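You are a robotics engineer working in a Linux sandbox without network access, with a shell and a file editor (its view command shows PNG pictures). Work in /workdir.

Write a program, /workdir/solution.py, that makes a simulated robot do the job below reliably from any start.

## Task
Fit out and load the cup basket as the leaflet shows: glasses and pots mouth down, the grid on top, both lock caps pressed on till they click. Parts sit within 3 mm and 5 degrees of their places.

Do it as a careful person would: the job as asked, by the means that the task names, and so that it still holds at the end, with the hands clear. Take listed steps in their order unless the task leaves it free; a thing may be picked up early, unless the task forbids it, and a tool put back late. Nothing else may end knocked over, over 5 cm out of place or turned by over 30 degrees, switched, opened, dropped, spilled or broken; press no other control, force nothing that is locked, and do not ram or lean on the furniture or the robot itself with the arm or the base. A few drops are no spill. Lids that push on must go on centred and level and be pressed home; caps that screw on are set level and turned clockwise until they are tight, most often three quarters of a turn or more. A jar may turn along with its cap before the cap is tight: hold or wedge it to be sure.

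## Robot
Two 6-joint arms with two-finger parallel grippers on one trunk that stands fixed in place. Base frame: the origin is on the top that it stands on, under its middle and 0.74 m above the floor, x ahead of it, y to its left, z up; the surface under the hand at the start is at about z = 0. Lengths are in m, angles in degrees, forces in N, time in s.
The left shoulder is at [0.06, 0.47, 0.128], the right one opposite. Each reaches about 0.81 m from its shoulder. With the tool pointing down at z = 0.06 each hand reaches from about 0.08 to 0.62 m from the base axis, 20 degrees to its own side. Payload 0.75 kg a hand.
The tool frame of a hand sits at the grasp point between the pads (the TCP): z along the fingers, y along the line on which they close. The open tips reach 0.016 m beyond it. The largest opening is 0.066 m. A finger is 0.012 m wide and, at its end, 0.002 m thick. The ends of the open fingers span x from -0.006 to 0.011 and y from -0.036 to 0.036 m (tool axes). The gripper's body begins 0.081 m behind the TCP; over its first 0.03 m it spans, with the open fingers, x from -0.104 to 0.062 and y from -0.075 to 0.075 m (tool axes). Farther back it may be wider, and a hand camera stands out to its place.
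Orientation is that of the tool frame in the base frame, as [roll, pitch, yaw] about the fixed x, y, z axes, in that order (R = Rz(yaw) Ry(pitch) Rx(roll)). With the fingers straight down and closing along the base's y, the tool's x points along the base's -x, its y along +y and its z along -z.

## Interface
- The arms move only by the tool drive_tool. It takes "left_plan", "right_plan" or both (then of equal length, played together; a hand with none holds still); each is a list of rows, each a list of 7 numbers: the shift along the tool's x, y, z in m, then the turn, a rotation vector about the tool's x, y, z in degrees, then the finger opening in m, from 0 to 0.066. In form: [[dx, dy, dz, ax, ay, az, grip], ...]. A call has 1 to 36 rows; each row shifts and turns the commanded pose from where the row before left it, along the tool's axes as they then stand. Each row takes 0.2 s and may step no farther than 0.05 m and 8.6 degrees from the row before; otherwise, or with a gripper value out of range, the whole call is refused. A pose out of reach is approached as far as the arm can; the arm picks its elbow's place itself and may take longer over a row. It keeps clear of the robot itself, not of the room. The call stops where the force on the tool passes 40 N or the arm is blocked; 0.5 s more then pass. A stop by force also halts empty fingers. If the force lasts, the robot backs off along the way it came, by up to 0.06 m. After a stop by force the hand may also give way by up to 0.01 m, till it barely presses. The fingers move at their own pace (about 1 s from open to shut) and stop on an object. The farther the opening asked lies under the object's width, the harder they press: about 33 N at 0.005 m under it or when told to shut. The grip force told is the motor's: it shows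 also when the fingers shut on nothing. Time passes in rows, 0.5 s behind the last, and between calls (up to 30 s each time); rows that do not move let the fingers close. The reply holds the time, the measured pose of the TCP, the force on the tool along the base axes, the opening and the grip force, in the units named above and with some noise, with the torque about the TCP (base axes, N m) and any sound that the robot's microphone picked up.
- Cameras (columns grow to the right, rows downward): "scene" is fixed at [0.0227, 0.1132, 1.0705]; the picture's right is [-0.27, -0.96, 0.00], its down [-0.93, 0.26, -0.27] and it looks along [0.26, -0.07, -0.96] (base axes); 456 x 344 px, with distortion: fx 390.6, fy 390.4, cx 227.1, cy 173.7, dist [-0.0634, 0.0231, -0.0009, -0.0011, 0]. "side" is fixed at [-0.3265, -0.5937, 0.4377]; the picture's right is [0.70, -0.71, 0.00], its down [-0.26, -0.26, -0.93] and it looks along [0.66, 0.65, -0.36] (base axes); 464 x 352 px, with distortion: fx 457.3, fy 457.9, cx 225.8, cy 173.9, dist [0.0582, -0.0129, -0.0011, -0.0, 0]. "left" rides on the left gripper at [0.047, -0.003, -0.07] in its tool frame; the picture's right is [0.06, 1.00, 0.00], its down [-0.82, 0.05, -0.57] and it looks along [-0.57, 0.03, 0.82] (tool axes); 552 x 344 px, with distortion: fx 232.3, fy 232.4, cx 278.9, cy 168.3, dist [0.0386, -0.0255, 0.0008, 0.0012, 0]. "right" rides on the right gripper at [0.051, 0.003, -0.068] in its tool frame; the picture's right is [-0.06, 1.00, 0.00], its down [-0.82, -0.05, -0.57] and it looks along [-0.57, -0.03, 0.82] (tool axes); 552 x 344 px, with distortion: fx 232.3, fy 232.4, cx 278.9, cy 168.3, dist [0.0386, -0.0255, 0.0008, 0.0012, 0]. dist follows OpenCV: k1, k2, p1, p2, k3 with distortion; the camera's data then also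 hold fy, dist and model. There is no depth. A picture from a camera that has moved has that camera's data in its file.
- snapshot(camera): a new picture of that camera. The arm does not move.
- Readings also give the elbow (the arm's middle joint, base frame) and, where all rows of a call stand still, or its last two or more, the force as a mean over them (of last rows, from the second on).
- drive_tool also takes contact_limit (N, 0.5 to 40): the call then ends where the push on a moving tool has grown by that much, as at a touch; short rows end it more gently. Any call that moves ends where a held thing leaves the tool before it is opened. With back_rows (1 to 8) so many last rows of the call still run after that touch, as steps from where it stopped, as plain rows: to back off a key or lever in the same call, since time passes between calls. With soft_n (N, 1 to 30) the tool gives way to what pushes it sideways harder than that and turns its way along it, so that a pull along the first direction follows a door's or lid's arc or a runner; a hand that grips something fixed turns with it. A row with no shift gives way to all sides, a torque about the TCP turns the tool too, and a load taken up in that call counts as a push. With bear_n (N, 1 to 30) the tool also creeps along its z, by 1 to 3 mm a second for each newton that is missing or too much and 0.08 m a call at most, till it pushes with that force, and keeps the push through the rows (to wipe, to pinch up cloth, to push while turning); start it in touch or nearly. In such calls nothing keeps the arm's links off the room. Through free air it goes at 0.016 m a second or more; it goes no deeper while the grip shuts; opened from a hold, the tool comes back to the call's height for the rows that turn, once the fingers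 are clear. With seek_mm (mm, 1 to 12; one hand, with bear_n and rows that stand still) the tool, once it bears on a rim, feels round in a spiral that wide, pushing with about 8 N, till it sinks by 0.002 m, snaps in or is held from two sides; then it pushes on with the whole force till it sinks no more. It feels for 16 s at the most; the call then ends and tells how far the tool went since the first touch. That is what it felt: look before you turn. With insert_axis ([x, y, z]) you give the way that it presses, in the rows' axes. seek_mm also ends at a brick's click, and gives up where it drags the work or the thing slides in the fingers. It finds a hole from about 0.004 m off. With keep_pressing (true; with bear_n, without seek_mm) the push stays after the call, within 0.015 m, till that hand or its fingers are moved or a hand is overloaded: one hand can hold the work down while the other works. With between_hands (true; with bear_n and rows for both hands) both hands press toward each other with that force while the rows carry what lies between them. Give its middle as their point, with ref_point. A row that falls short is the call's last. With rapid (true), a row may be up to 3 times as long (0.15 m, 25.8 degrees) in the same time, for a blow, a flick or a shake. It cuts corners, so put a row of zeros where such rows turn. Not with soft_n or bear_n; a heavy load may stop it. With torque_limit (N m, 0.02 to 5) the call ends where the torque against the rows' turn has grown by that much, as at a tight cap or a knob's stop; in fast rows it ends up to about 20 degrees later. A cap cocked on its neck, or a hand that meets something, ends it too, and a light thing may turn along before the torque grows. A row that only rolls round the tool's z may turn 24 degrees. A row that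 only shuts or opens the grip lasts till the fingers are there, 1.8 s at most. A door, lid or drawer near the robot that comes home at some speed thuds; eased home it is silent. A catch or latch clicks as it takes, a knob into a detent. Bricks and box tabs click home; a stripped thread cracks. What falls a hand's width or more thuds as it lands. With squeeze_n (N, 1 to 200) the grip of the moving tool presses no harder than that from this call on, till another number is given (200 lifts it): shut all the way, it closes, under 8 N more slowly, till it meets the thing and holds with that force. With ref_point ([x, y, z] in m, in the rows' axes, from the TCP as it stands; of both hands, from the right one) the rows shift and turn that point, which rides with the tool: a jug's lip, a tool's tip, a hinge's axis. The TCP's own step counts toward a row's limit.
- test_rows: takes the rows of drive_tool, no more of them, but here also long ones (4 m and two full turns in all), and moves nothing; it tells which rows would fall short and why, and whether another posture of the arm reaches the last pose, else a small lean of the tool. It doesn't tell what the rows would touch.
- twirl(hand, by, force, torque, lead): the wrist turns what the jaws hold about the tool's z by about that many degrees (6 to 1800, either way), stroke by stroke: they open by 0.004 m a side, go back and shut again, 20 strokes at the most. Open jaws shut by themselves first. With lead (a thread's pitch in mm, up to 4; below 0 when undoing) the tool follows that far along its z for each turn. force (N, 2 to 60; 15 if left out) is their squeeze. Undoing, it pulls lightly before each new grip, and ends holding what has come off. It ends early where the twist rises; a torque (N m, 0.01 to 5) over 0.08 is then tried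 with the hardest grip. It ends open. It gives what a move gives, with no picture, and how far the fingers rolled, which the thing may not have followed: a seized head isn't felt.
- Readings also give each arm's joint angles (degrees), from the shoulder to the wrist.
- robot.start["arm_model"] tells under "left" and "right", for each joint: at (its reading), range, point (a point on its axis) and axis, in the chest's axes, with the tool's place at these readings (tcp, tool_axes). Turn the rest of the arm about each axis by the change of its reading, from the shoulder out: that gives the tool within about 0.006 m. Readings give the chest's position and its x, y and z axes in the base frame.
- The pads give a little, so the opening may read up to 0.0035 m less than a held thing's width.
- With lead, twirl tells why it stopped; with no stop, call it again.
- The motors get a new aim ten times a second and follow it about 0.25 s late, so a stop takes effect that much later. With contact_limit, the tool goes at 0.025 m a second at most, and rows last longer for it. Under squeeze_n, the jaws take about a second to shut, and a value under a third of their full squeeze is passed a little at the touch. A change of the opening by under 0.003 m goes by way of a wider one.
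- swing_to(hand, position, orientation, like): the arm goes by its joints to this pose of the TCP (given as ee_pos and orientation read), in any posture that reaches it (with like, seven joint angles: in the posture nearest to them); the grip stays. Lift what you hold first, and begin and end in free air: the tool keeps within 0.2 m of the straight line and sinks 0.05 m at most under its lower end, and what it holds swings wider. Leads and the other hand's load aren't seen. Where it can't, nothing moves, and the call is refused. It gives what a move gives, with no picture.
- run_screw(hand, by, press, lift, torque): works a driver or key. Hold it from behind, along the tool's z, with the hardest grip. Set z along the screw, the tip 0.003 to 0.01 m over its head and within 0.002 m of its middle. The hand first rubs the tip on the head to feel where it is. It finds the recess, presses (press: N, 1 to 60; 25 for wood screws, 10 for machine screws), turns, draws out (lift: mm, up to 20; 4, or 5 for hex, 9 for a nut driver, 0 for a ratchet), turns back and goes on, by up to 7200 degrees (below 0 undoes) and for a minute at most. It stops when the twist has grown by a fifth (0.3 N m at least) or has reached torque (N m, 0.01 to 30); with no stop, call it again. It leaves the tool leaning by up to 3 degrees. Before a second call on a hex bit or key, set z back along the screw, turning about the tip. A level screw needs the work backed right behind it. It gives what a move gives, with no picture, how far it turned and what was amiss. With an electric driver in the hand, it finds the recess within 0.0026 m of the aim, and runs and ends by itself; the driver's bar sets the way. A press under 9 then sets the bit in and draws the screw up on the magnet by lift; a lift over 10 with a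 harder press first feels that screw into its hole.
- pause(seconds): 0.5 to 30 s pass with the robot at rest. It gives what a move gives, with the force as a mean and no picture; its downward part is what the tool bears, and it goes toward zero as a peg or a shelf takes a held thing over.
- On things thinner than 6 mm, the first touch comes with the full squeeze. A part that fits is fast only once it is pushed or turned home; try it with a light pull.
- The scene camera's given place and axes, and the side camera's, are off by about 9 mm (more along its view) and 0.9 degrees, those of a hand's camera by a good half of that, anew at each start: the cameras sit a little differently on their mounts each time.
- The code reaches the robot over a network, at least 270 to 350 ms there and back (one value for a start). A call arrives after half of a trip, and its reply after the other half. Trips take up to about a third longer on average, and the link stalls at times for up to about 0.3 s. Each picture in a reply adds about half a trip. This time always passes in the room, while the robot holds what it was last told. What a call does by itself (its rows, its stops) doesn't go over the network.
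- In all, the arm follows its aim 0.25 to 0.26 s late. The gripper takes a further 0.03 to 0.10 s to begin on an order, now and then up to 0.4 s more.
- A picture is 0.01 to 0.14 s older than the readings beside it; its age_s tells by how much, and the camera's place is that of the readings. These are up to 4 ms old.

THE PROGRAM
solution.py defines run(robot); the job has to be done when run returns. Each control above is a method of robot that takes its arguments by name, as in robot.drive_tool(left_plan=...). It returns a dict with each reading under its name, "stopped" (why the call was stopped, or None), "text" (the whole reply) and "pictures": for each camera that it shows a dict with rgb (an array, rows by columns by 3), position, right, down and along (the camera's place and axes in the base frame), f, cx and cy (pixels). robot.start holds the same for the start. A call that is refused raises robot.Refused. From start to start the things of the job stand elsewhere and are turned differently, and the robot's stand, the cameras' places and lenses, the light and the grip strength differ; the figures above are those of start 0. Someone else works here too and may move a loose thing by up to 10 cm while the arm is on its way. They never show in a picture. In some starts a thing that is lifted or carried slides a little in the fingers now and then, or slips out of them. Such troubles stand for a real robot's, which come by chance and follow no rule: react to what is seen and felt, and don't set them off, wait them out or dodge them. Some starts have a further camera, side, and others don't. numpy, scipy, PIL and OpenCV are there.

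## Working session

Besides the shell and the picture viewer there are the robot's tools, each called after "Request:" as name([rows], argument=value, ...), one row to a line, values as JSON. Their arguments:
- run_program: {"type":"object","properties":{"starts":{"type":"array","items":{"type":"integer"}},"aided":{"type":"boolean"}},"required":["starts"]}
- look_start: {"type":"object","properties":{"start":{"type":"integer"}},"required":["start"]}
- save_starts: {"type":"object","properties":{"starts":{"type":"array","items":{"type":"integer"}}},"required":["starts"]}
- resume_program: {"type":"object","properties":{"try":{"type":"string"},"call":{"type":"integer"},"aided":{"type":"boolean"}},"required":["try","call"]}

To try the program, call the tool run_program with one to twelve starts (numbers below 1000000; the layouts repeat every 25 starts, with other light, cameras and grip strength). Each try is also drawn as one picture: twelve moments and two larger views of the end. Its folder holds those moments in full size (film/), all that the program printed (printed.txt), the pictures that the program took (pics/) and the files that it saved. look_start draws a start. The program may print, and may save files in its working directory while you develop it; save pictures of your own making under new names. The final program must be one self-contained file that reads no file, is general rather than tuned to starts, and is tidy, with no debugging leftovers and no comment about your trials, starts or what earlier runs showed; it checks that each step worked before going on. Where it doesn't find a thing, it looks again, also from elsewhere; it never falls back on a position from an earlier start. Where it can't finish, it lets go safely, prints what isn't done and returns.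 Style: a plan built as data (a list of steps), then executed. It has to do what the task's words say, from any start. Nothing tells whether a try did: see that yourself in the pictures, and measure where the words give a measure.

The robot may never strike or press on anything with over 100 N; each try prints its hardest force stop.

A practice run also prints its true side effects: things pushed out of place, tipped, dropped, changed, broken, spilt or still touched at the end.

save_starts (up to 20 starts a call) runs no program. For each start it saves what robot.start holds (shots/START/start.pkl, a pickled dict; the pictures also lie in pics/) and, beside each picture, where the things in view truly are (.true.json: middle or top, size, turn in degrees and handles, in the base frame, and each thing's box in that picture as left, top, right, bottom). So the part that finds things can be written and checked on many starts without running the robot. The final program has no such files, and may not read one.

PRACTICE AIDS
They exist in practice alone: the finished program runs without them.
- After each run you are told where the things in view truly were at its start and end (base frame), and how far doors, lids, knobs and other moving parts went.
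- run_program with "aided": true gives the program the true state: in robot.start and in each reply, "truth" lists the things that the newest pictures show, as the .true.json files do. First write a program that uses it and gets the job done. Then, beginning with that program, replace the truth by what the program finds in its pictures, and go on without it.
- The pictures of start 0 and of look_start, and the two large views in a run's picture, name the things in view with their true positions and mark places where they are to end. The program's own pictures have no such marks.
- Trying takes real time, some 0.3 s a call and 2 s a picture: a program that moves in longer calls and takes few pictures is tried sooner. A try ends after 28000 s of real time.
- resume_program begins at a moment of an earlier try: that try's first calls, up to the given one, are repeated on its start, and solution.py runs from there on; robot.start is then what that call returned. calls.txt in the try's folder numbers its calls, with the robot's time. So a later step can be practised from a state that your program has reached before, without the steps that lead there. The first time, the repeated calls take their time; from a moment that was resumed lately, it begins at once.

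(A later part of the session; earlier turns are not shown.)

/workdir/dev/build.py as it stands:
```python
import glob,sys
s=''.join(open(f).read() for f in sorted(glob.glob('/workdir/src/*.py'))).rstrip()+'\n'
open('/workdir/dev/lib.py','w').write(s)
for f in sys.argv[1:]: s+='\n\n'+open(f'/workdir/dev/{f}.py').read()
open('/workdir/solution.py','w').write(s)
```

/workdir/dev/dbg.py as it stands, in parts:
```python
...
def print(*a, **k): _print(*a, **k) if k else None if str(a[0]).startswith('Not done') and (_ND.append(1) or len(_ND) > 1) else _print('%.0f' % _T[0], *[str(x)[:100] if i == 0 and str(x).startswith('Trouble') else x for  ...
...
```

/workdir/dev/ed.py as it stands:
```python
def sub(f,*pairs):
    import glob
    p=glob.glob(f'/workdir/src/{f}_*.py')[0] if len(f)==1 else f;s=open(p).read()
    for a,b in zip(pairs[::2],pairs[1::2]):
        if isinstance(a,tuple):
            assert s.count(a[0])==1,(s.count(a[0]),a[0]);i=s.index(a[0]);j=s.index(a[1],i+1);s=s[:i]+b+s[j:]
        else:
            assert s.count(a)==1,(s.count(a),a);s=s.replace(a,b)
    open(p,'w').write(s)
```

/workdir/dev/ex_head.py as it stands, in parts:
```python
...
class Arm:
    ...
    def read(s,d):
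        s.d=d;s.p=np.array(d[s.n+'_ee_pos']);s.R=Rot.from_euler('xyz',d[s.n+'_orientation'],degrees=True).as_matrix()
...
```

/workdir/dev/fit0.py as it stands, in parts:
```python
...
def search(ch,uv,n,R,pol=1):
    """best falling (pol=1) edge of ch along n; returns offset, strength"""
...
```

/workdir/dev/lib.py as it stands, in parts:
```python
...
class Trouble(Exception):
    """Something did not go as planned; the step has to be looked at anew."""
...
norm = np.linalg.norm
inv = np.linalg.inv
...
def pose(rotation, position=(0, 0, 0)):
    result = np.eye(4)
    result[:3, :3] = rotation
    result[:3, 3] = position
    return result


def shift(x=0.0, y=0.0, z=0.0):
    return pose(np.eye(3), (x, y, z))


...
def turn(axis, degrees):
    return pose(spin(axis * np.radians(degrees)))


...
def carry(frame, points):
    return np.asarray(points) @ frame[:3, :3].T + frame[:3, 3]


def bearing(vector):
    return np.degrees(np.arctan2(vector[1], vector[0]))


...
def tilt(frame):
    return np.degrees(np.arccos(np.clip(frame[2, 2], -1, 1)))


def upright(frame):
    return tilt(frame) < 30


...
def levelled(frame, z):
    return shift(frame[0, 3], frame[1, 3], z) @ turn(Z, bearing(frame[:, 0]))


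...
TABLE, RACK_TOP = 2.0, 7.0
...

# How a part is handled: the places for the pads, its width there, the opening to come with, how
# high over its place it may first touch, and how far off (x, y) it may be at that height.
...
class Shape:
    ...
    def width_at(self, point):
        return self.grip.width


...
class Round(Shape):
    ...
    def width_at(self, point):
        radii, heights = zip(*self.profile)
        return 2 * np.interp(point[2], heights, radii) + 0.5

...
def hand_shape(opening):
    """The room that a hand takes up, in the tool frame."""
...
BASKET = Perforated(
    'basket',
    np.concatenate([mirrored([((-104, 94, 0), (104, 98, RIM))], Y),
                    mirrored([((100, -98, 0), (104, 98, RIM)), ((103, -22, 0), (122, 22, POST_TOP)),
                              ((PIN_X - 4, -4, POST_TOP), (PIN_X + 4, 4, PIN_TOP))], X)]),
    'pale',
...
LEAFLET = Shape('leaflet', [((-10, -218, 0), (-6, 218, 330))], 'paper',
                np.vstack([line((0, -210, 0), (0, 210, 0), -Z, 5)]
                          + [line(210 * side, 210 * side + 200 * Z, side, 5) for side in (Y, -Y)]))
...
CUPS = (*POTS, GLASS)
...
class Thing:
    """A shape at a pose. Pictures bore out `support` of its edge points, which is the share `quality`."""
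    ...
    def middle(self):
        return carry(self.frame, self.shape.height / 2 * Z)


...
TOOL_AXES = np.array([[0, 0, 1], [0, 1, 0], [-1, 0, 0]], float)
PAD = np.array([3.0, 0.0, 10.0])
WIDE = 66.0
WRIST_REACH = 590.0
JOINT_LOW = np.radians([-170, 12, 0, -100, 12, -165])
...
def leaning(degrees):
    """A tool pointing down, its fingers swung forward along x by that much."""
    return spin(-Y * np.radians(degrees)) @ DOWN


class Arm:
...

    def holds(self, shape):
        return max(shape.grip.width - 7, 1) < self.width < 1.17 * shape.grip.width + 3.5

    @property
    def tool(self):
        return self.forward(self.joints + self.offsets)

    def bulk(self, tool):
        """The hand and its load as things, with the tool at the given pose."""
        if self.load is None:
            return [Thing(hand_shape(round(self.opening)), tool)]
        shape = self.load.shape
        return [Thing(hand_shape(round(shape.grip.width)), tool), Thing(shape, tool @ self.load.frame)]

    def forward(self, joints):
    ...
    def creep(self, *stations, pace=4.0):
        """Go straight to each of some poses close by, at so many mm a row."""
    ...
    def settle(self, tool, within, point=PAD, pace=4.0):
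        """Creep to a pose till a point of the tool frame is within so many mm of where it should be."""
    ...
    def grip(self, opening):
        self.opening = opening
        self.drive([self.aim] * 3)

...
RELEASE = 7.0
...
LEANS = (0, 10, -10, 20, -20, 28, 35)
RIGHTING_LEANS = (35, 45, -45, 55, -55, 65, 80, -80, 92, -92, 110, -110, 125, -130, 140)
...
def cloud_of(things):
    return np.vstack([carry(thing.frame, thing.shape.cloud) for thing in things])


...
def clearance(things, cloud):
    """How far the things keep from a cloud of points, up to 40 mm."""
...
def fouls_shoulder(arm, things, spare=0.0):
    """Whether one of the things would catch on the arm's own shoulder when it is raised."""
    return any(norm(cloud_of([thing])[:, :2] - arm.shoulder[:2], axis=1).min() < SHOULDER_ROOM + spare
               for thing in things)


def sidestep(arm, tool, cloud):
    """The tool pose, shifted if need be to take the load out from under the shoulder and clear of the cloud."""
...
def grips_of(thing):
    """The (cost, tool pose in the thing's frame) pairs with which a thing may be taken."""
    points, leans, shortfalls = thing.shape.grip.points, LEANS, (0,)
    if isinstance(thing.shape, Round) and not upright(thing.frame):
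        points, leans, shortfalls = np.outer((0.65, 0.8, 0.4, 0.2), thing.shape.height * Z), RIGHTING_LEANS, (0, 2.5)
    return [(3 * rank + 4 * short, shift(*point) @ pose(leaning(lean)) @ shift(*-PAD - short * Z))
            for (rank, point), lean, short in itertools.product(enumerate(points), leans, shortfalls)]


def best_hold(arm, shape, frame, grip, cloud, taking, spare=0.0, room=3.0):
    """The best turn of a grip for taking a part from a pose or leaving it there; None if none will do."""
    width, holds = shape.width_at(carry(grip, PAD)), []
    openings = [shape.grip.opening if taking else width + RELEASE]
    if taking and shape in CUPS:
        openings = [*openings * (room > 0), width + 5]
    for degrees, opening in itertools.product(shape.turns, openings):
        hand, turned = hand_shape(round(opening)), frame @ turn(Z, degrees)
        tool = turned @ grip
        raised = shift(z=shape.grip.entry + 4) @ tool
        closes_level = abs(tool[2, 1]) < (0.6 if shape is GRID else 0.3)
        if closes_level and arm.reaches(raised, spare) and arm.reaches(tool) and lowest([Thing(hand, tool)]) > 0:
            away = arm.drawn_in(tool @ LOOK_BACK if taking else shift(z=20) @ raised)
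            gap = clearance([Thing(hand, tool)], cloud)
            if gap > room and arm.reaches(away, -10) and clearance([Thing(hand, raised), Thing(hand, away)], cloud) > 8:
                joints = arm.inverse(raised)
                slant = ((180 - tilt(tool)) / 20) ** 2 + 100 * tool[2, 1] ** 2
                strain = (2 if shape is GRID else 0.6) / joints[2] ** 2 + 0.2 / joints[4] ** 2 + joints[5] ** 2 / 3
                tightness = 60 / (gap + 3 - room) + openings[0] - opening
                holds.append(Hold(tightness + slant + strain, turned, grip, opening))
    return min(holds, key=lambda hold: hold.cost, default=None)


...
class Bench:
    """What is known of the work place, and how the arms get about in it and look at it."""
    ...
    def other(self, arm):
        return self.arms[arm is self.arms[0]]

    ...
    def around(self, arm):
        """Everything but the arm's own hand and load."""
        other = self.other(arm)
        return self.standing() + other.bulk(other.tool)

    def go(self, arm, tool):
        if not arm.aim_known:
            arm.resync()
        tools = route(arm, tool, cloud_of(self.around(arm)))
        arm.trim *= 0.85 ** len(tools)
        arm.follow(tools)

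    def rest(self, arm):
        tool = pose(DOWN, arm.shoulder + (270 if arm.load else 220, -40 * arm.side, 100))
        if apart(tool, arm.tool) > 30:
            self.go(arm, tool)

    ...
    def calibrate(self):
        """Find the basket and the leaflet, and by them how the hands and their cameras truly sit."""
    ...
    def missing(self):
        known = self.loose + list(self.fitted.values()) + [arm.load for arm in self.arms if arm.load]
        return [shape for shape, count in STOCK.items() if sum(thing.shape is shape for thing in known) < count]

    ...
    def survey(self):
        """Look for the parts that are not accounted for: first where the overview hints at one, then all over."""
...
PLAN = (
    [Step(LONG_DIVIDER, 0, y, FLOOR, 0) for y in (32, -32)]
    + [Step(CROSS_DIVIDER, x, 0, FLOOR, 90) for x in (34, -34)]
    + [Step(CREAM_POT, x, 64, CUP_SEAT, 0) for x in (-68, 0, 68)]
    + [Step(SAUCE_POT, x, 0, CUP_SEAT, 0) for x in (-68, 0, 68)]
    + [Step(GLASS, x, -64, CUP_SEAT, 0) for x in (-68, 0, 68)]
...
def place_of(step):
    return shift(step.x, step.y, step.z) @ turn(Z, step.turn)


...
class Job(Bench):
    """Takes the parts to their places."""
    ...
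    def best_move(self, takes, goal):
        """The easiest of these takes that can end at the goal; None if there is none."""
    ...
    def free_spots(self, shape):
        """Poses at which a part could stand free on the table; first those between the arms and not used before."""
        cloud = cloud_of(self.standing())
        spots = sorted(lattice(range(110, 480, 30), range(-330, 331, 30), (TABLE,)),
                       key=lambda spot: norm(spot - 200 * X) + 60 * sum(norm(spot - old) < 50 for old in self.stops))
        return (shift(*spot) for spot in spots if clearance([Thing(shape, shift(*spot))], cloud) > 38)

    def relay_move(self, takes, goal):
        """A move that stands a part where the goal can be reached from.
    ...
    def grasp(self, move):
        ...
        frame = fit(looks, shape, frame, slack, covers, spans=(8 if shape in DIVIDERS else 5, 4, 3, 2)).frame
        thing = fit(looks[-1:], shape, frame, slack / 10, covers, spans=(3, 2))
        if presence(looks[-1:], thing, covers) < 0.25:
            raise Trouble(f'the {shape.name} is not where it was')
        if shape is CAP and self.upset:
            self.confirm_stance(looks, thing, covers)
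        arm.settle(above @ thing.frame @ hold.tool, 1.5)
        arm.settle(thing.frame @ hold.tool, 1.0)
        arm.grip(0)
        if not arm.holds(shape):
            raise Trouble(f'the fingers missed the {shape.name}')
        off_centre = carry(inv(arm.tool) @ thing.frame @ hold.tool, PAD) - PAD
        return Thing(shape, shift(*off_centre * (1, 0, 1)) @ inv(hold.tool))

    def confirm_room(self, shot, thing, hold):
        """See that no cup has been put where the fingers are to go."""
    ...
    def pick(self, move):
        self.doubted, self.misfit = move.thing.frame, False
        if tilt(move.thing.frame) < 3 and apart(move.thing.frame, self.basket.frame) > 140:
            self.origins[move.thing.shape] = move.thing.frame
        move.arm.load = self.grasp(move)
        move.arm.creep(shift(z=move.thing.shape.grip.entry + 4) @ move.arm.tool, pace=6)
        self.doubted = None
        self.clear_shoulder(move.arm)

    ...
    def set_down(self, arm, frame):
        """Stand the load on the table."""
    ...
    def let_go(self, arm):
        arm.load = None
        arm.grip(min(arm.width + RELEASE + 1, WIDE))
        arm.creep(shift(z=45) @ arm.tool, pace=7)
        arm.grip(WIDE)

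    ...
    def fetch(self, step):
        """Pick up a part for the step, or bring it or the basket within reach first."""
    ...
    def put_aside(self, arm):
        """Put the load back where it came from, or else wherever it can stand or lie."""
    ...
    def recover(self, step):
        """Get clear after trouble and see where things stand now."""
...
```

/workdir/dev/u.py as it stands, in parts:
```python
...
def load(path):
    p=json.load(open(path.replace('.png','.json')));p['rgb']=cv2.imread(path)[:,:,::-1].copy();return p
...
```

```bash
cd /workdir && cat > /tmp/s23.py <<'EOF'
import numpy as np
rng=np.random.default_rng(0)
# posterior over the basket pose given rounded truth of the basket and the parts that it centres
N=400000
b=np.array([342,91])+rng.uniform(-.5,.5,(N,2)); a=np.radians(-83+rng.uniform(-.5,.5,N))
def loc(p):
    d=np.array(p)+rng.uniform(-.5,.5,(N,2))-b
    return np.c_[d[:,0]*np.cos(a)+d[:,1]*np.sin(a),-d[:,0]*np.sin(a)+d[:,1]*np.cos(a)]
ok=np.linalg.norm(loc((327,203))-(-113,0),axis=1)<0.6
for p,w in [((288,13),(68,-64)),((281,82),(0,-64)),((272,149),(-68,-64)),((353,23),(68,0)),((344,90),(0,0)),((335,157),(-68,0))]:
    e=np.linalg.norm(loc(p)-w,axis=1)[ok]; print(p,np.percentile(e,(5,50,95)).round(2),(e>3).mean().round(3))
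EOF
python3 /tmp/s23.py; for f in runs/0[2-5]*/log.txt; do grep -H -B3 "held thing left" $f | grep -o "pick[^,]*" | head -0; done; grep -l "held thing left" runs/*/printed.txt | wc -l; ls -d runs/0[2-5]* | wc -l
```

```text
(288, 13) [1.88 2.58 3.3 ] 0.175
(281, 82) [2.14 2.81 3.42] 0.328
(272, 149) [2.06 2.69 3.27] 0.209
(353, 23) [1.87 2.59 3.26] 0.175
(344, 90) [1.79 2.43 3.01] 0.054
(335, 157) [1.74 2.38 2.98] 0.043
26
165
```

```bash
cd /workdir && cat > /tmp/rolls.py <<'EOF'
import glob,re,numpy as np
np.set_printoptions(suppress=True)
arr=lambda s:np.array(s.split(),float)
for f in sorted(glob.glob('runs/0[3-5]*/log.txt')):
    L=open(f).read().split('\n');last=None;out=[]
    for i,l in enumerate(L):
        m=re.search(r'pick (\w+) ([a-z ]+) \[(.*?)\]',l)
        if m: last=(m[2],arr(m[3]),l.split()[0]); side=m[1]
        m=re.search(r'STOP (\w+) .*\((\w+) hand\).*held thing left.*?\[(.*?)\]',l)
        if m and m[1]==m[2]:
            p=arr(m[3]);nxt=None
            for k in L[i:]:
                n=re.search(r'pick (\w+) ([a-z ]+) \[(.*?)\]',k)
                if n and n[2]==last[0] and arr(n[3])[4]>30: nxt=arr(n[3]);break
            print(f[5:-8],last[0],'dt',int(l.split()[0])-int(last[2]),'at',p[:3].round(),'->',None if nxt is None else (nxt[:2].round(),round(np.linalg.norm(nxt[:2]-p[:2]))))
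EOF
python3 /tmp/rolls.py
```

```text
030_start27 cream pot dt 18 at [ 396. -305.  167.] -> None
030_start27 cream pot dt 21 at [ 466. -232.  102.] -> None
030_start27 grid dt 20 at [266. 222. 154.] -> None
031_start37 lock cap dt 18 at [ 306. -121.  133.] -> None
033_start76 sauce pot dt 19 at [ 376. -230.  107.] -> None
033_start78 sauce pot dt 16 at [ 369. -145.  112.] -> None
033_start92 shot glass dt 17 at [ 373. -271.  175.] -> (array([ 397., -360.]), 92)
033_start93 shot glass dt 18 at [ 328. -331.  113.] -> (array([ 288., -207.]), 130)
033_start93 shot glass dt 20 at [299. -77. 177.] -> (array([ 288., -207.]), 130)
033_start94 cream pot dt 22 at [469.  -0. 135.] -> None
035_start109 sauce pot dt 17 at [ 441. -310.  114.] -> (array([172., -90.]), 347)
037_start136 sauce pot dt 17 at [ 313. -275.  193.] -> None
037_start137 shot glass dt 17 at [ 408. -318.  169.] -> (array([ 430., -291.]), 35)
040_start126 shot glass dt 14 at [ 383. -436.  108.] -> (array([ 353., -443.]), 31)
040_start126 shot glass dt 18 at [ 403. -376.  174.] -> (array([ 353., -443.]), 83)
040_start126 shot glass dt 36 at [ 313. -442.  134.] -> None
043_start126 cream pot dt 14 at [ 462. -216.  104.] -> None
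043_start126 shot glass dt 17 at [ 164. -138.  112.] -> None
044_start126 grid dt 19 at [110. 238.  52.] -> None
045_start141 grid dt 24 at [227. 124. 186.] -> None
050_start127 grid dt 27 at [354. 365. 225.] -> None
050_start127 grid dt 20 at [275. 236. 140.] -> None
051_start150 cream pot dt 15 at [ 342. -135.  108.] -> None
051_start150 sauce pot dt 17 at [288. -97. 180.] -> (array([273., -92.]), 16)
051_start153 sauce pot dt 19 at [383. -61. 175.] -> (array([ 335., -134.]), 88)
051_start167 shot glass dt 18 at [ 454. -186.  162.] -> (array([ 451., -198.]), 12)
```

```bash
cd /workdir && cp dev/lib.py dev/lib_v10.py && grep -n "width_at\|\.holds(\|grip\.width" src/*.py; cat > dev/m1.py <<'EOF'
"Monte Carlo: can a fallen cup at a random place be taken and brought on?"
import sys,time,pickle,importlib,numpy as np
L=importlib.import_module(sys.argv[1]);globals().update({k:v for k,v in vars(L).items() if k[0]!='_'})
class Rb: start=pickle.load(open('shots/7/start.pkl','rb'))
rng=np.random.default_rng(0)
J=Job(Rb);J.basket=Thing(BASKET,shift(340,0,TABLE)@turn(Z,-90));J.leaflet=Thing(LEAFLET,shift(510,0,0)@turn(Y,30));J.home=np.array([340.,0])
sh=J.arms[1].shoulder
def sample(kind):
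    shape=CUPS[rng.integers(3)];st=turn(Z,rng.uniform(0,360))@shape.fallen[0]
    if kind=='base': c=sh[:2];a=np.radians(rng.uniform(-20,110));R=95
    if kind=='mast': c=np.zeros(2);a=np.radians(rng.uniform(-100,20));R=50
    if kind=='leaf': c=np.array([1510,rng.uniform(-200,0)]);a=np.pi;R=1000
    if kind=='free': return Thing(shape,shift(rng.uniform(0,600),rng.uniform(-620,-150),TABLE)@st)
    u=np.r_[np.cos(a),np.sin(a)]
    for r in np.arange(R,R+80,1.):
        t=Thing(shape,shift(*c+r*u,0)@st)
        if norm(cloud_of([t])[:,:2]-c,axis=1).min()>R: return t
for kind in sys.argv[2:]:
    res=[]
    for k in range(24 if kind!='free' else 60):
        t=sample(kind)
        if kind=='free' and (norm(t.middle[:2]-sh[:2])<125 or (t.middle[0]>480 and t.middle[1]>-250)): continue
        J.loose=[t];t0=time.time()
        takes=J.takes([t]) or J.takes([t],room=-3)
        mv=takes and J.relay_move(takes,J.basket.frame@place_of(PLAN[8]))
        res.append(bool(mv))
        if not mv or kind!='free': print(kind,t.shape.name,t.middle[:2].round(),round(bearing(t.frame[:,2])),len(takes),mv and (mv.arm.name,'end' if abs(mv.take.tool[2,1])>.7 else 'side',round(180-tilt(mv.take.frame@mv.take.tool)),round(tilt(mv.leave.frame)),mv.leave.frame[:2,3].round()),'%.0fs'%(time.time()-t0))
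    print(kind,np.mean(res))
EOF
(timeout 550 ./py dev/m1.py lib_v10 base mast > /tmp/a.txt &  timeout 550 ./py dev/m1.py lib_v10 leaf free > /tmp/b.txt; wait); grep -c . /tmp/a.txt; grep "\[\]\|None\|^[a-z]* [01]\." /tmp/a.txt /tmp/b.txt
```

```text
src/b_shapes.py:76:    def width_at(self, point):
src/b_shapes.py:77:        return self.grip.width
src/b_shapes.py:144:    def width_at(self, point):
src/d_arm.py:49:        return max(shape.grip.width - 7, 1) < self.width < 1.17 * shape.grip.width + 3.5
src/d_arm.py:60:        return [Thing(hand_shape(round(shape.grip.width)), tool), Thing(shape, tool @ self.load.frame)]
src/e_planner.py:123:    width, holds = shape.width_at(carry(grip, PAD)), []
src/g_job.py:201:        if not arm.holds(shape):
src/g_job.py:252:        if not arm.holds(shape):
src/g_job.py:468:        if arm.load and not arm.holds(arm.load.shape):
50
/tmp/a.txt:base shot glass [  37. -356.] -164 0 [] 0s
/tmp/a.txt:base cream pot [  57. -353.] 1 0 [] 0s
/tmp/a.txt:base shot glass [ 134. -380.] -49 0 [] 0s
/tmp/a.txt:base shot glass [  24. -357.] -1 0 [] 0s
/tmp/a.txt:base sauce pot [ 160. -410.] 122 0 [] 0s
/tmp/a.txt:base cream pot [ 174. -497.] 83 0 [] 0s
/tmp/a.txt:base 0.75
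/tmp/a.txt:mast shot glass [-11. -71.] -12 0 [] 1s
/tmp/a.txt:mast cream pot [72. -5.] 84 0 [] 1s
/tmp/a.txt:mast 0.9166666666666666
/tmp/b.txt:leaf 1.0
/tmp/b.txt:free shot glass [ 586. -255.] 176 0 [] 0s
/tmp/b.txt:free 0.9803921568627451
```

```bash
cd /workdir && cat > /tmp/e.py <<'EOF'
from ed import sub
sub('b','''    def width_at(self, point):
        return self.grip.width
''','''    def width_in(self, tool):
        """The width between the pads of a tool whose pose is given in the shape's frame."""
        return self.grip.width
''','''    def width_at(self, point):
        radii, heights = zip(*self.profile)
        return 2 * np.interp(point[2], heights, radii) + 0.5
''','''    def width_in(self, tool):
        radii, heights = zip(*self.profile)
        return self.height if endwise(tool) else 2 * np.interp(carry(tool, PAD)[2], heights, radii) + 0.5
''','''# How a part is handled:''','''def endwise(tool):
    """Whether a tool, posed in a part's frame, closes along the part's axis."""
    return abs(tool[2, 1]) > 0.7


# The middle of the pads in the tool frame, and their widest opening.
PAD = np.array([3.0, 0.0, 10.0])
WIDE = 66.0

# How a part is handled:''')
sub('d','''PAD = np.array([3.0, 0.0, 10.0])
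WIDE = 66.0
''','','''    def holds(self, shape):
        return max(shape.grip.width - 7, 1) < self.width < 1.17 * shape.grip.width + 3.5
''','''    def holds(self, load):
        """Whether the opening suits a part that is posed in the tool frame."""
        width = load.shape.height if endwise(inv(load.frame)) else load.shape.grip.width
        return self.opening == 0 and max(width - 7, 1) < self.width < 1.17 * width + 3.5
''','''        shape = self.load.shape
        return [Thing(hand_shape(round(shape.grip.width)), tool), Thing(shape, tool @ self.load.frame)]
''','''        return [Thing(hand_shape(round(self.width)), tool), Thing(self.load.shape, tool @ self.load.frame)]
''')
sub('e',('''    """The (cost, tool pose in the thing's frame) pairs with which a thing may be taken."""''','''def best_hold'''),
'''    """The (cost, tool pose in the thing's frame) pairs with which a thing may be taken.

    A fallen part may also be taken by its ends, for there may be no room at its sides.
    """
    shape = thing.shape
    points, leans, shortfalls, grips = shape.grip.points, LEANS, (0,), []
    if isinstance(shape, Round) and not upright(thing.frame):
        points, leans, shortfalls = np.outer((0.65, 0.8, 0.4, 0.2), shape.height * Z), RIGHTING_LEANS, (0, 2.5)
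        grips = [(20, shift(z=shape.height / 2) @ turn(X, degrees)) for degrees in (90, -90)]
    grips += [(3 * rank, shift(*point) @ pose(leaning(lean))) for rank, point in enumerate(points) for lean in leans]
    return [(cost + 4 * short, grip @ shift(*-PAD - short * Z)) for cost, grip in grips for short in shortfalls]


''','''    width, holds = shape.width_at(carry(grip, PAD)), []
    openings = [shape.grip.opening if taking else width + RELEASE]
    if taking and shape in CUPS:
''','''    width, holds = shape.width_in(grip), []
    openings = [shape.grip.opening if taking else width + RELEASE]
    if shape in CUPS and endwise(grip):
        openings = [WIDE]
    elif shape in CUPS and taking:
''')
sub('g','''        arm.grip(0)
        if not arm.holds(shape):
            raise Trouble(f'the fingers missed the {shape.name}')
        off_centre = carry(inv(arm.tool) @ thing.frame @ hold.tool, PAD) - PAD
        return Thing(shape, shift(*off_centre * (1, 0, 1)) @ inv(hold.tool))
''','''        arm.grip(0)
        off_centre = carry(inv(arm.tool) @ thing.frame @ hold.tool, PAD) - PAD
        load = Thing(shape, shift(*off_centre * (1, 0, 1)) @ inv(hold.tool))
        if not arm.holds(load):
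            raise Trouble(f'the fingers missed the {shape.name}')
        return load
''','''        if not arm.holds(shape):
            raise Trouble(f'the {shape.name} has slipped')''','''        if not arm.holds(arm.load):
            raise Trouble(f'the {shape.name} has slipped')''','not arm.holds(arm.load.shape)','not arm.holds(arm.load)',
'''        move.arm.creep(shift(z=move.thing.shape.grip.entry + 4) @ move.arm.tool, pace=6)
''','''        rise = move.thing.shape.grip.entry + 4
        if move.thing.shape in CUPS and fouls_shoulder(move.arm, [move.thing], 4):
            rise = 0
        move.arm.creep(shift(z=rise) @ move.arm.tool, pace=6)
''')
EOF
./py /tmp/e.py && python3 dev/build.py dbg && (timeout 550 ./py dev/m1.py lib base mast > /tmp/a.txt &  timeout 550 ./py dev/m1.py lib leaf free > /tmp/b.txt; wait); cat /tmp/a.txt; grep "\[\]\|None\|^[a-z]* [01]\.\|end" /tmp/b.txt; sed -n 325,397p runs/052_start182/calls.txt | tr '\n' ';'
```

```text
base shot glass [ 176. -500.] 97 4 ('right', 'end', 31, 97, array([139.,   0.])) 2s
base sauce pot [  69. -349.] 6 3 ('right', 'side', 43, 0, array([170.,   0.])) 1s
base sauce pot [  94. -345.] -142 17 ('right', 'end', 30, 95, array([142.,   0.])) 3s
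base shot glass [  37. -356.] -164 2 ('right', 'end', 31, 97, array([139.,   0.])) 2s
base cream pot [  57. -353.] 1 2 ('right', 'end', 30, 95, array([141.,   0.])) 2s
base shot glass [  94. -344.] 12 24 ('right', 'side', 44, 0, array([170.,   0.])) 2s
base shot glass [ 134. -380.] -49 2 ('right', 'end', 31, 97, array([139.,   0.])) 2s
base cream pot [ 162. -398.] 108 6 ('right', 'side', 52, 0, array([170.,   0.])) 1s
base sauce pot [ 110. -350.] 45 31 ('right', 'side', 40, 0, array([170.,   0.])) 2s
base cream pot [ 124. -360.] -127 20 ('right', 'side', 21, 95, array([149., -21.])) 3s
base shot glass [  24. -357.] -1 2 ('right', 'end', 31, 97, array([139.,   0.])) 2s
base sauce pot [ 114. -357.] -113 18 ('right', 'side', 15, 95, array([150., -20.])) 3s
base shot glass [ 190. -476.] 140 20 ('right', 'end', 31, 97, array([139.,   0.])) 3s
base shot glass [ 147. -373.] -100 18 ('right', 'side', 13, 97, array([170., -31.])) 4s
base sauce pot [  48. -349.] 175 4 ('right', 'side', 43, 0, array([170.,   0.])) 1s
base cream pot [ 178. -411.] -24 32 ('right', 'side', 40, 0, array([170.,   0.])) 2s
base shot glass [ 131. -360.] 116 20 ('right', 'side', 42, 0, array([170.,   0.])) 2s
base sauce pot [ 160. -410.] 122 2 ('right', 'end', 30, 95, array([142.,   0.])) 2s
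base cream pot [ 123. -355.] 82 32 ('right', 'side', 40, 0, array([170.,   0.])) 2s
base shot glass [  64. -339.] 30 28 ('right', 'side', 42, 0, array([170.,   0.])) 2s
base sauce pot [  51. -344.] 86 31 ('right', 'side', 40, 0, array([170.,   0.])) 2s
base shot glass [ 178. -418.] 21 26 ('right', 'side', 42, 0, array([170.,   0.])) 2s
base sauce pot [  74. -349.] 162 4 ('right', 'side', 43, 0, array([170.,   0.])) 1s
base cream pot [ 174. -497.] 83 2 ('right', 'end', 30, 95, array([141.,   0.])) 2s
base 1.0
mast sauce pot [  1. -83.] 71 22 ('right', 'side', 15, 95, array([150., -20.])) 3s
mast sauce pot [ 32. -66.] -151 2 ('right', 'end', 30, 95, array([142.,   0.])) 2s
mast shot glass [83. 19.] 72 36 ('left', 'side', 53, 0, array([170.,   0.])) 2s
mast shot glass [  4. -85.] 131 25 ('right', 'side', 20, 97, array([139.,   0.])) 4s
mast sauce pot [ 57. -62.] -26 57 ('right', 'side', 50, 0, array([170.,   0.])) 2s
mast sauce pot [ 65. -55.] -16 70 ('right', 'side', 50, 0, array([170.,   0.])) 2s
mast cream pot [79. 28.] -137 47 ('left', 'side', 21, 95, array([141., -30.])) 5s
mast sauce pot [ 61. -61.] -18 60 ('right', 'side', 50, 0, array([170.,   0.])) 2s
mast shot glass [ 69. -51.] 179 45 ('right', 'side', 20, 97, array([139.,   0.])) 5s
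mast shot glass [ 57. -68.] -77 42 ('right', 'side', 32, 0, array([170.,   0.])) 2s
mast cream pot [75. 16.] -104 8 ('left', 'end', 45, 95, array([141.,   0.])) 2s
mast shot glass [ 85. -19.] 41 73 ('left', 'side', 52, 0, array([170., -60.])) 2s
mast shot glass [-11. -71.] -12 2 ('right', 'end', 31, 97, array([139.,   0.])) 2s
mast shot glass [77. 25.] -49 46 ('right', 'side', 44, 0, array([170.,   0.])) 2s
mast shot glass [86. 26.] 54 66 ('left', 'side', 52, 0, array([170., -30.])) 2s
mast shot glass [90. -2.] -40 81 ('right', 'side', 52, 0, array([170.,  60.])) 2s
mast cream pot [72. -5.] 84 8 ('left', 'end', 30, 95, array([141.,   0.])) 2s
mast sauce pot [ 32. -81.] -28 32 ('right', 'side', 50, 0, array([170.,   0.])) 2s
mast sauce pot [82. 17.] 159 52 ('right', 'side', 21, 95, array([142., -30.])) 6s
mast sauce pot [ 84. -18.] 15 70 ('left', 'side', 50, 0, array([170.,  30.])) 2s
mast cream pot [ 83. -20.] 10 72 ('left', 'side', 50, 0, array([170.,  30.])) 2s
mast sauce pot [ 82. -13.] 6 64 ('left', 'side', 50, 0, array([170.,  30.])) 2s
mast cream pot [ -3. -81.] -26 28 ('right', 'side', 52, 0, array([170.,   0.])) 2s
mast sauce pot [ -3. -87.] -57 35 ('right', 'side', 40, 0, array([170.,   0.])) 2s
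mast 1.0
leaf cream pot [487. -75.] 82 4 ('right', 'end', 16, 95, array([141.,   0.])) 2s
leaf sauce pot [488. -25.] 86 8 ('left', 'end', 30, 95, array([142.,   0.])) 2s
leaf cream pot [ 488. -190.] 83 5 ('right', 'end', 16, 95, array([141.,   0.])) 2s
leaf 1.0
free 1.0
325 635.8 s drive_tool;326 639.5 s drive_tool;327 639.8 s snapshot;328 644.0 s drive_tool;329 648.3 s drive_tool;330 648.6 s snapshot;331 653.2 s drive_tool;332 657.1 s drive_tool;333 657.5 s snapshot;334 685.7 s drive_tool;335 686.1 s snapshot;336 688.8 s drive_tool;337 689.1 s snapshot;338 702.8 s drive_tool;339 707.0 s drive_tool;340 707.3 s snapshot;341 710.8 s drive_tool;342 711.2 s snapshot;343 712.5 s drive_tool;344 715.0 s drive_tool;345 716.2 s drive_tool;346 717.3 s drive_tool;347 719.2 s drive_tool;348 721.9 s drive_tool;349 725.2 s drive_tool;350 725.6 s snapshot;351 726.1 s snapshot;352 728.6 s drive_tool;353 729.0 s snapshot;354 729.5 s snapshot;355 733.2 s drive_tool;356 734.3 s drive_tool;357 734.7 s snapshot;358 735.2 s snapshot;359 736.9 s drive_tool;360 738.0 s drive_tool;361 739.1 s drive_tool;362 740.1 s drive_tool;363 740.5 s snapshot;364 741.1 s snapshot;365 742.7 s drive_tool;366 744.4 s drive_tool;367 746.7 s drive_tool;368 748.4 s drive_tool;369 748.8 s snapshot;370 749.4 s snapshot;371 751.9 s drive_tool;372 756.4 s drive_tool;373 757.9 s drive_tool;374 758.3 s snapshot;375 760.0 s drive_tool;376 760.4 s snapshot;377 762.1 s drive_tool;378 762.5 s snapshot;379 764.2 s drive_tool;380 764.6 s snapshot;381 766.3 s drive_tool;382 766.7 s snapshot;383 768.6 s drive_tool;384 768.9 s snapshot;385 770.6 s drive_tool;386 771.0 s snapshot;387 772.7 s drive_tool;388 773.1 s snapshot;389 774.9 s drive_tool;390 775.3 s snapshot;391 777.0 s drive_tool;392 777.4 s snapshot;393 779.1 s drive_tool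;394 779.5 s snapshot;395 781.3 s drive_tool;396 781.7 s snapshot;397 785.8 s drive_tool;
```

```bash
cd /workdir && ./py -c "
from ed import sub
sub('d','return self.opening == 0 and max(','return max(')" && cat > dev/t11.py <<'EOF'
ATTEMPTS = 60
_init = Job.__init__
def _i(job, robot):
    robot.start.update({k: v for k, v in robot.pause(seconds=0.5).items()})
    robot.start['pictures'] = {n: robot.snapshot(camera=n)['pictures'][n] for n in ('left', 'right')}
    _init(job, robot); job.fitted = {s: Thing(s.shape, place_of(s)) for s in PLAN[:6]}; job.last_fall = shift(200, -330)
Job.__init__ = _i
_cont = Bench.contents
Bench.contents = lambda s, f=None: _cont(s, f) if s.basket else []
PLAN = PLAN[:7]
EOF
python3 dev/build.py dbg t11
```

```text
(no output)
```

Request:
resume_program(try="052_start182", call=397, aided=true)

```text
start 182: the program ran to its end; ended at 1087 s after 128 calls; force stops 0; side effects: none; picture: runs/053_start182/film.png
truly, at the start (base frame, m): 
truly, at the end (base frame, m): 
1087 end t=1087 cpu=78 shots=50
```

```bash
cd /workdir && ./lg 053_start182 880 1090 200 | grep -v "fit#\|presence"
```

```text
 890    go right [ 152.9 -185.8  235.5] [ 83.  96.  98. -17.  79.  63.]
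 893    go right [ 356.6 -382.3  266.8] [ 17.  84.  78.   0. 101.   1.]
 910    go right [ 270.5 -334.7  235.5] [ 47. 105. 105. -18.  83.  68.]
 913    go right [ 152.  -401.7  266.8] [ 38. 121. 106.   0. 109.   2.]
 930    go right [  57.8 -361.6  235.5] [118. 121. 114. -15. 108. 125.]
 933 MAP grid [164. 243.   1. 149.] 1.00; lock cap [ 293. -349.    5.   -0.] 0.83; lock cap [203. -77.  -1.  -0.] 0.65; shot glass [ 485. -306.    1.    0.] 0.61; shot glass [ 392. -399.    4.   -0.] 
 933 STEP cream pot (68, 64, 5.5, 0) cpu 68
 933    go left [280.1 435.3 228.1] [-10. 104. 104.   0.  91. -10.]
 944   pick right cream pot [ 177.4 -391.    24.6 -160.7   95.1] lean 90 at [ 0.   0.  29.1] cost 28.8
 944    go right [ 216.2 -394.2  148.7] [ 21. 102. 119.   6.  88.   1.]
 950    settle right [-1.8  0.4 -2.6  2.3 -4.5  0.4] F [0.3 0.1 1.8]
 952    settle right [-0.5  0.3 -0.3 -0.  -0.5 -1.9] F [ 0.5  0.5 -0.4]
 956    settle right [-0.1 -0.6  0.2  1.3  1.3  3.3] F [-2.3 -0.9 -0.3]
 958    grip right 0 55.2 F [-0.6  0.6 -0.8]
 962 RELAY right [170.9   0.   25.9]
 962    go right [200.8   3.2  82.9] [ 72.  46.  59.   5.  79. -20.]
 972    settle right [ 0.7 -0.7  0.5  0.2 -0.4  0.3] F [0.8 1.1 1.4]
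 976    grip right 61.6 61.6 F [0.5 0.9 1.5]
 980    grip right 66.0 65.5 F [ 0.1 -0.4 -3.2]
 980 STEP cream pot (68, 64, 5.5, 0) cpu 71
 980    go right [ 279.9 -435.1  228.1] [ 10. 104. 104.   0.  91.  10.]
 988   pick left cream pot [ 170.9    0.    25.9 -180.    95.3] lean 65 at [ 0.   0.  37.8] cost 30.2
 988    go left [276.8  25.  133.1] [-55.  35.  34. -26. 107. -59.]
 996    settle left [ 0.1 -0.7 -2.4 -1.5 -5.3  6.4] F [ 4.1 -6.9 -0.5]
 998    settle left [-1.  -0.3 -0.2 -1.9 -1.4  3.4] F [ 2.9 -7.2 -0.9]
1003    settle left [ 0.5 -0.1 -0.5 -1.4 -0.5 -0.1] F [ 0.6 -0.7 -0.1]
1005    grip left 0 40.9 F [-0.2 -0.2 -0.4]
1008 RELAY left [110. -60.   2.]
1008    go left [114.1 -52.9  96.5] [-69.  55.  97. -95.  45. 125.]
1020    settle left [ 1.7 -0.1 -0.   0.1  4.   2.3] F [-0.6  2.5  0.4]
1025    grip left 48.9 49.0 F [ 1.5 -1.   0.7]
1028    grip left 66.0 66.0 F [ 1.4 -2.5 -2.6]
1028 STEP cream pot (68, 64, 5.5, 0) cpu 75
1028    go left [339.7  66.1 217.2] [-56.  70.  74.  -0.  59.   0.]
1034   pick right cream pot [110. -60.   2.  -0.   0.] lean 0 at [ 0.  0. 43.] cost 14.9
1034    go right [113. -35. 175.] [83. 62. 66.  0. 86. 83.]
1043    settle right [ 0.4  1.1 -1.3 -5.8 -3.2 -5. ] F [0.3 3.3 1. ]
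1044    settle right [ 0.8  0.7  0.2 -7.9  1.6 -1.5] F [-0.1 -3.8  0.3]
1048    settle right [ 0.6 -0.   0.4 -1.2  3.  -2.4] F [-1.3 -4.3  1. ]
1050    grip right 0 38.9 F [-0.1 -4.2  0. ]
1052    go right [ 464.9 -107.2  130.8] [42. 36. 31.  0. 95.  3.]
1062    settle right [ 0.  -0.6 -1.1 -1.   0.9 -4.2] F [8.3 7.4 0.4]
1068    settle right [-0.1 -0.4  0.3  1.7 -0.3 -0.1] F [-5.5 -5.2 -1.7]
1068   miss [ 0.6 -0.9  3.6 -1.8 -3.8  0.2] F [-5.5 -5.2 -1.7] pad [ 0.2 -0.  43.1] w 38.9
1072    grip right 46.9 46.7 F [-3.  -2.9  0.3]
1076    grip right 66.0 65.8 F [5.8 5.2 0.6]
1076   CHECK cream pot [ 0.1  1.1  0.1  4.2 -5.8  2.4] True
1076    go left [280.1 435.3 228.1] [-10. 104. 104.   0.  91. -10.]
1083    go right [ 279.9 -435.1  228.1] [ 10. 104. 104.   0.  91.  10.]
```

View /workdir/runs/053_start182/film.png

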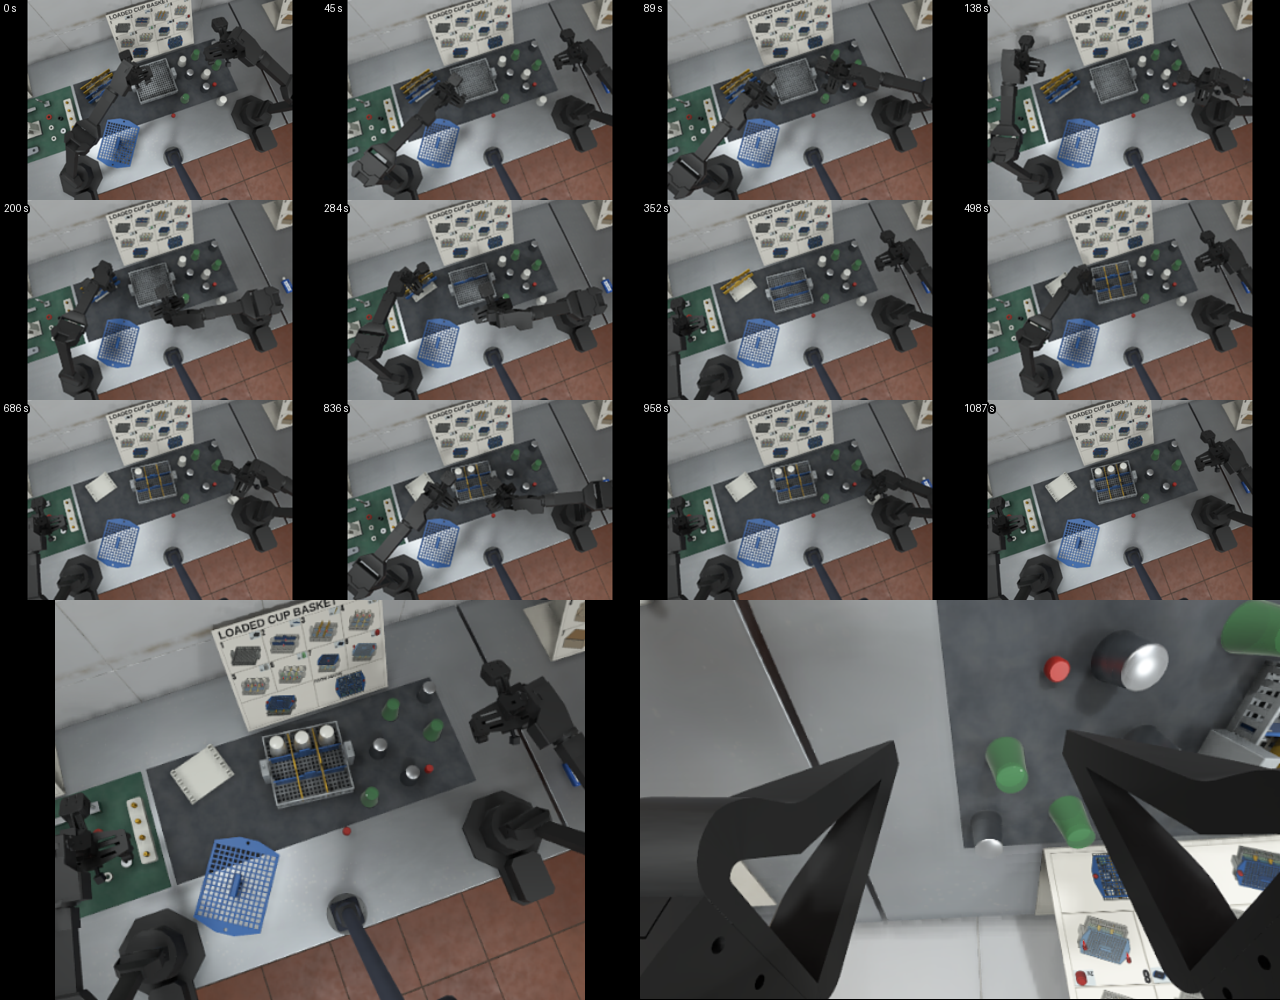

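```bash
cd /workdir && cat > dev/t12.py <<'EOF'
_exec = Job.execute; _grips = grips_of; _lay = [False]
def grips_of(thing):
    return _grips(Thing(thing.shape, turn(Y, 90)) if _lay[0] else thing)
def _target(job, shape, kind, rng):
    st = turn(Z, rng.uniform(0, 360))
    if kind == 'base': c = job.arms[1].shoulder[:2]; a = rng.uniform(-10, 90); R = 97
    if kind == 'mast': c = np.zeros(2); a = rng.uniform(-70, 0); R = 56
    if kind == 'basket': a = bearing(job.basket.frame[:, 1]) + 180; c = carry(job.basket.frame, (rng.uniform(-60, 60), 899, 0))[:2]; R = 1000
    if kind == 'leaf': a = bearing(job.leaflet.frame[:, 0]) + 180; c = carry(levelled(job.leaflet.frame, 0), (985, -rng.uniform(120, 190), 0))[:2]; R = 1000
    if rng.random() < .6: st = turn(Z, a + 90 + 180 * rng.integers(2) + rng.uniform(-8, 8))
    u = turn(Z, a)[:2, 0]
    for r in np.arange(R, R + 80, 1.):
        t = Thing(shape, shift(*c + r * u, 1) @ st @ shape.fallen[0])
        if norm(cloud_of([t])[:, :2] - c, axis=1).min() > R: return t.frame
def _e(job, plan):
    job.calibrate(); job.home = job.basket.frame[:2, 3]; job.survey()
    if job.robot.start['pictures']['scene']['right'][1] > 0.5 and job.robot.start['pictures']['scene']['right'][0] > 0.3: return _exec(job, plan)
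    rng = np.random.default_rng(int(job.home[0] * 100))
    for kind in ['base', 'basket', 'base', 'mast', 'leaf', 'base']:
        step = PLAN[(4, 7, 10, 10)[rng.integers(4)]]; shape = step.shape
        try:
            _lay[0] = True
            takes = job.takes([t for t in job.loose if t.shape is shape][:2])
            mv = next(filter(None, (job.best_move(takes, s @ st) for s in list(job.free_spots(shape))[::3] for st in shape.fallen[::3])), None)
            job.rest(job.other(mv.arm)); job.pick(mv); job.set_down(mv.arm, mv.leave.frame)
            takes = job.takes(job.loose[-1:]); mv = None
            for _ in range(12):
                T = _target(job, shape, kind, rng)
                mv = clearance([Thing(shape, T)], cloud_of(job.loose[:-1] + [job.basket] * (kind != 'basket'))) > 5 and job.best_move(takes, T)
                if mv: break
            if mv:
                job.rest(job.other(mv.arm)); job.pick(mv); a = mv.arm; T = mv.leave.frame @ inv(a.load.frame)
                job.go(a, sidestep(a, shift(z=25) @ T, cloud_of(job.around(a)))); a.creep(shift(z=25) @ T); a.settle(shift(z=22) @ T, 1.5); a.creep(shift(z=-3) @ T, pace=2); job.let_go(a)
                job.doubted = job.last_fall = shift(*rng.uniform(-40, 40, 2)) @ T
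            print('LAID', kind, shape.name, mv and _xy(mv.leave.frame).round()); log('LAID', kind)
        except Trouble as t: print('lay trouble', str(t)[:90])
        _lay[0] = False; troubled = True
        for k in range(12):
            try:
                if troubled: job.recover(step)
                else:
                    down = [t for t in job.loose if not upright(t.frame)]
                    held = [a for a in job.arms if a.load]
                    if held: job.put_aside(held[0]); continue
                    if not down: break
                    keep = job.takes
                    job.takes = lambda things, **k: keep([t for t in things if t in down] or things, **k)
                    try: job.fetch(next(s for s in PLAN if s.shape is down[0].shape))
                    finally: del job.takes
                troubled = False
            except Trouble as t: print('Trouble', str(t)[:90]); troubled = True
        print('done', k, [m.name for m in job.missing()])
        if k == 11: return
Job.execute = _e
EOF
python3 - <<'EOF'
import json,glob
for s in (23,180,181,183,184,191):
    f=sorted(glob.glob(f'/workdir/runs/052_start{s}/pics/*scene.json'))[0];print(s,json.load(open(f)).get('right'))
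EOF
python3 dev/build.py dbg t12
```

```text
23 [0.6437, 0.7653, 0.0]
180 [-0.3247, -0.9458, 0.0]
181 [-0.5769, -0.8168, 0.0]
183 [-0.4004, -0.9163, 0.0]
184 [-0.4094, -0.9124, 0.0]
191 [0.2829, -0.9591, 0.0]
```

Request:
run_program(starts=[23,180,181,183,184,191], aided=true)

```text
start 23: the program ran to its end; ended at 1355 s after 786 calls; force stops 0; side effects: none; picture: runs/054_start23/film.png
truly, at the start (base frame, m): 
truly, at the end (base frame, m): cup basket middle [0.341, 0.092, 0.048], turned -83.0 degrees; long divider middle [0.374, 0.095, 0.03], turned -83.0 degrees; cross divider middle [0.346, 0.058, 0.03], turned 7.0 degrees; long divider middle [0.31, 0.087, 0.03], turned -83.0 degrees; cross divider middle [0.338, 0.125, 0.03], turned -173.0 degrees; shot glass middle [0.271, 0.15, 0.038], turned 156.0 degrees; shot glass middle [0.288, 0.014, 0.038], turned 52.0 degrees; shot glass middle [0.28, 0.083, 0.038], turned 86.0 degrees; sauce pot middle [0.351, 0.022, 0.035], turned -162.0 degrees; sauce pot middle [0.343, 0.091, 0.035], turned 158.0 degrees; sauce pot middle [0.336, 0.158, 0.035], turned 134.0 degrees; cream pot middle [0.398, 0.166, 0.036], turned -179.0 degrees; cream pot middle [0.406, 0.099, 0.036], turned 111.0 degrees; cream pot middle [0.414, 0.032, 0.036], turned 83.0 degrees; cover grid middle [0.34, 0.092, 0.091], turned -83.0 degrees; lock cap middle [0.327, 0.204, 0.091], turned 86.0 degrees
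873 Trouble: a sauce pot does not sit right.
1100 Trouble: a shot glass does not sit right.
1274 slide [-33.  22.]
1355 end t=1355 cpu=155 shots=289

start 180: the program ran to its end; ended at 1353 s after 413 calls; force stops 0; side effects: none; picture: runs/054_start180/film.png
truly, at the start (base frame, m): 
truly, at the end (base frame, m): 
199 lay trouble the right arm stopped: a pose was out of reach
346 done 4 []
436 LAID basket sauce pot [179. 111.  25.  -2.  95.]
572 Trouble the fingers missed the sauce pot
745 Trouble the right arm stopped: a pose was out of reach
824 Trouble the basket is not found
896 Trouble the basket is not found
969 Trouble the basket is not found
1043 Trouble the basket is not found
1116 Trouble the basket is not found
1191 Trouble the basket is not found
1267 Trouble the basket is not found
1343 Trouble the basket is not found
1343 done 11 []
1352 Not done: the long divider at x = 0, y = 32 mm in the basket.
1352 end t=1352 cpu=373 shots=123

start 181: the program ran to its end; ended at 1033 s after 322 calls; force stops 0; side effects: none; picture: runs/054_start181/film.png
truly, at the start (base frame, m): 
truly, at the end (base frame, m): 
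219 LAID base sauce pot [ 137. -377.   25. -110.   95.]
368 Trouble something is in the way of the right hand
475 Trouble something is in the way of the right hand
618 Trouble something is in the way of the right hand
778 Trouble something is in the way of the right hand
888 Trouble something is in the way of the right hand
1027 Trouble something is in the way of the right hand
1027 done 11 ['sauce pot']
1033 Not done: the long divider at x = 0, y = 32 mm in the basket.
1033 end t=1033 cpu=311 shots=122

start 183: the program ran to its end; ended at 1198 s after 389 calls; force stops 1, the hardest at 40 N; side effects: none; picture: runs/054_start183/film.png
truly, at the start (base frame, m): 
truly, at the end (base frame, m): 
184 lay trouble the right arm stopped: a pose was out of reach
274 done 3 []
368 LAID basket sauce pot [ 242.   63.   25. -166.   95.]
571 Trouble the left arm stopped: stopped in row 35 (left hand): the force on the tool passed its limi
595 Trouble the basket is not found
672 Trouble the basket is not found
746 Trouble the basket is not found
820 Trouble the basket is not found
893 Trouble the basket is not found
964 Trouble the basket is not found
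1040 Trouble the basket is not found
1113 Trouble the basket is not found
1188 Trouble the basket is not found
1188 done 11 ['sauce pot']
1198 Not done: the long divider at x = 0, y = 32 mm in the basket.
1198 end t=1198 cpu=293 shots=115

start 184: the program ran to its end; ended at 1587 s after 629 calls; force stops 0; side effects: none; picture: runs/054_start184/film.png
truly, at the start (base frame, m): 
truly, at the end (base frame, m): 
236 lay trouble something is in the way of the right hand
385 done 4 []
443 LAID basket shot glass False
505 done 2 []
582 lay trouble something is in the way of the right hand
660 done 3 []
742 lay trouble the right arm has no free way
888 done 4 []
989 LAID leaf sauce pot [ 465. -217.   25.  174.   95.]
1410 done 3 []
1498 lay trouble the right arm stopped: a pose was out of reach
1579 done 3 []
1587 Not done: the long divider at x = 0, y = 32 mm in the basket.
1587 end t=1587 cpu=254 shots=149

start 191: the program ran to its end; ended at 3669 s after 1146 calls; force stops 0; side effects: none; picture: runs/054_start191/film.png
truly, at the start (base frame, m): 
truly, at the end (base frame, m): 
188 lay trouble the right arm stopped: a pose was out of reach
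322 done 4 []
405 LAID basket cream pot [ 390. -100.   25. -118.   95.]
592 done 3 []
688 LAID base sauce pot [ 164. -408.   25. -155.   95.]
1491 Trouble the right arm stopped: a pose was out of reach
2234 Trouble the right arm stopped: a pose was out of reach
3066 done 7 []
3136 lay trouble the left arm has no free way
3224 done 3 []
3247 lay trouble the shot glass is not where it was
3343 done 1 []
3462 LAID base shot glass [ 204. -422.   25.  159.   97.]
3464 Trouble the right arm stopped: stopped in row 4 (right hand): the arm was blocked (hand on the rob
3660 done 4 []
3668 Not done: the long divider at x = 0, y = 32 mm in the basket.
3668 end t=3668 cpu=1296 shots=390
```

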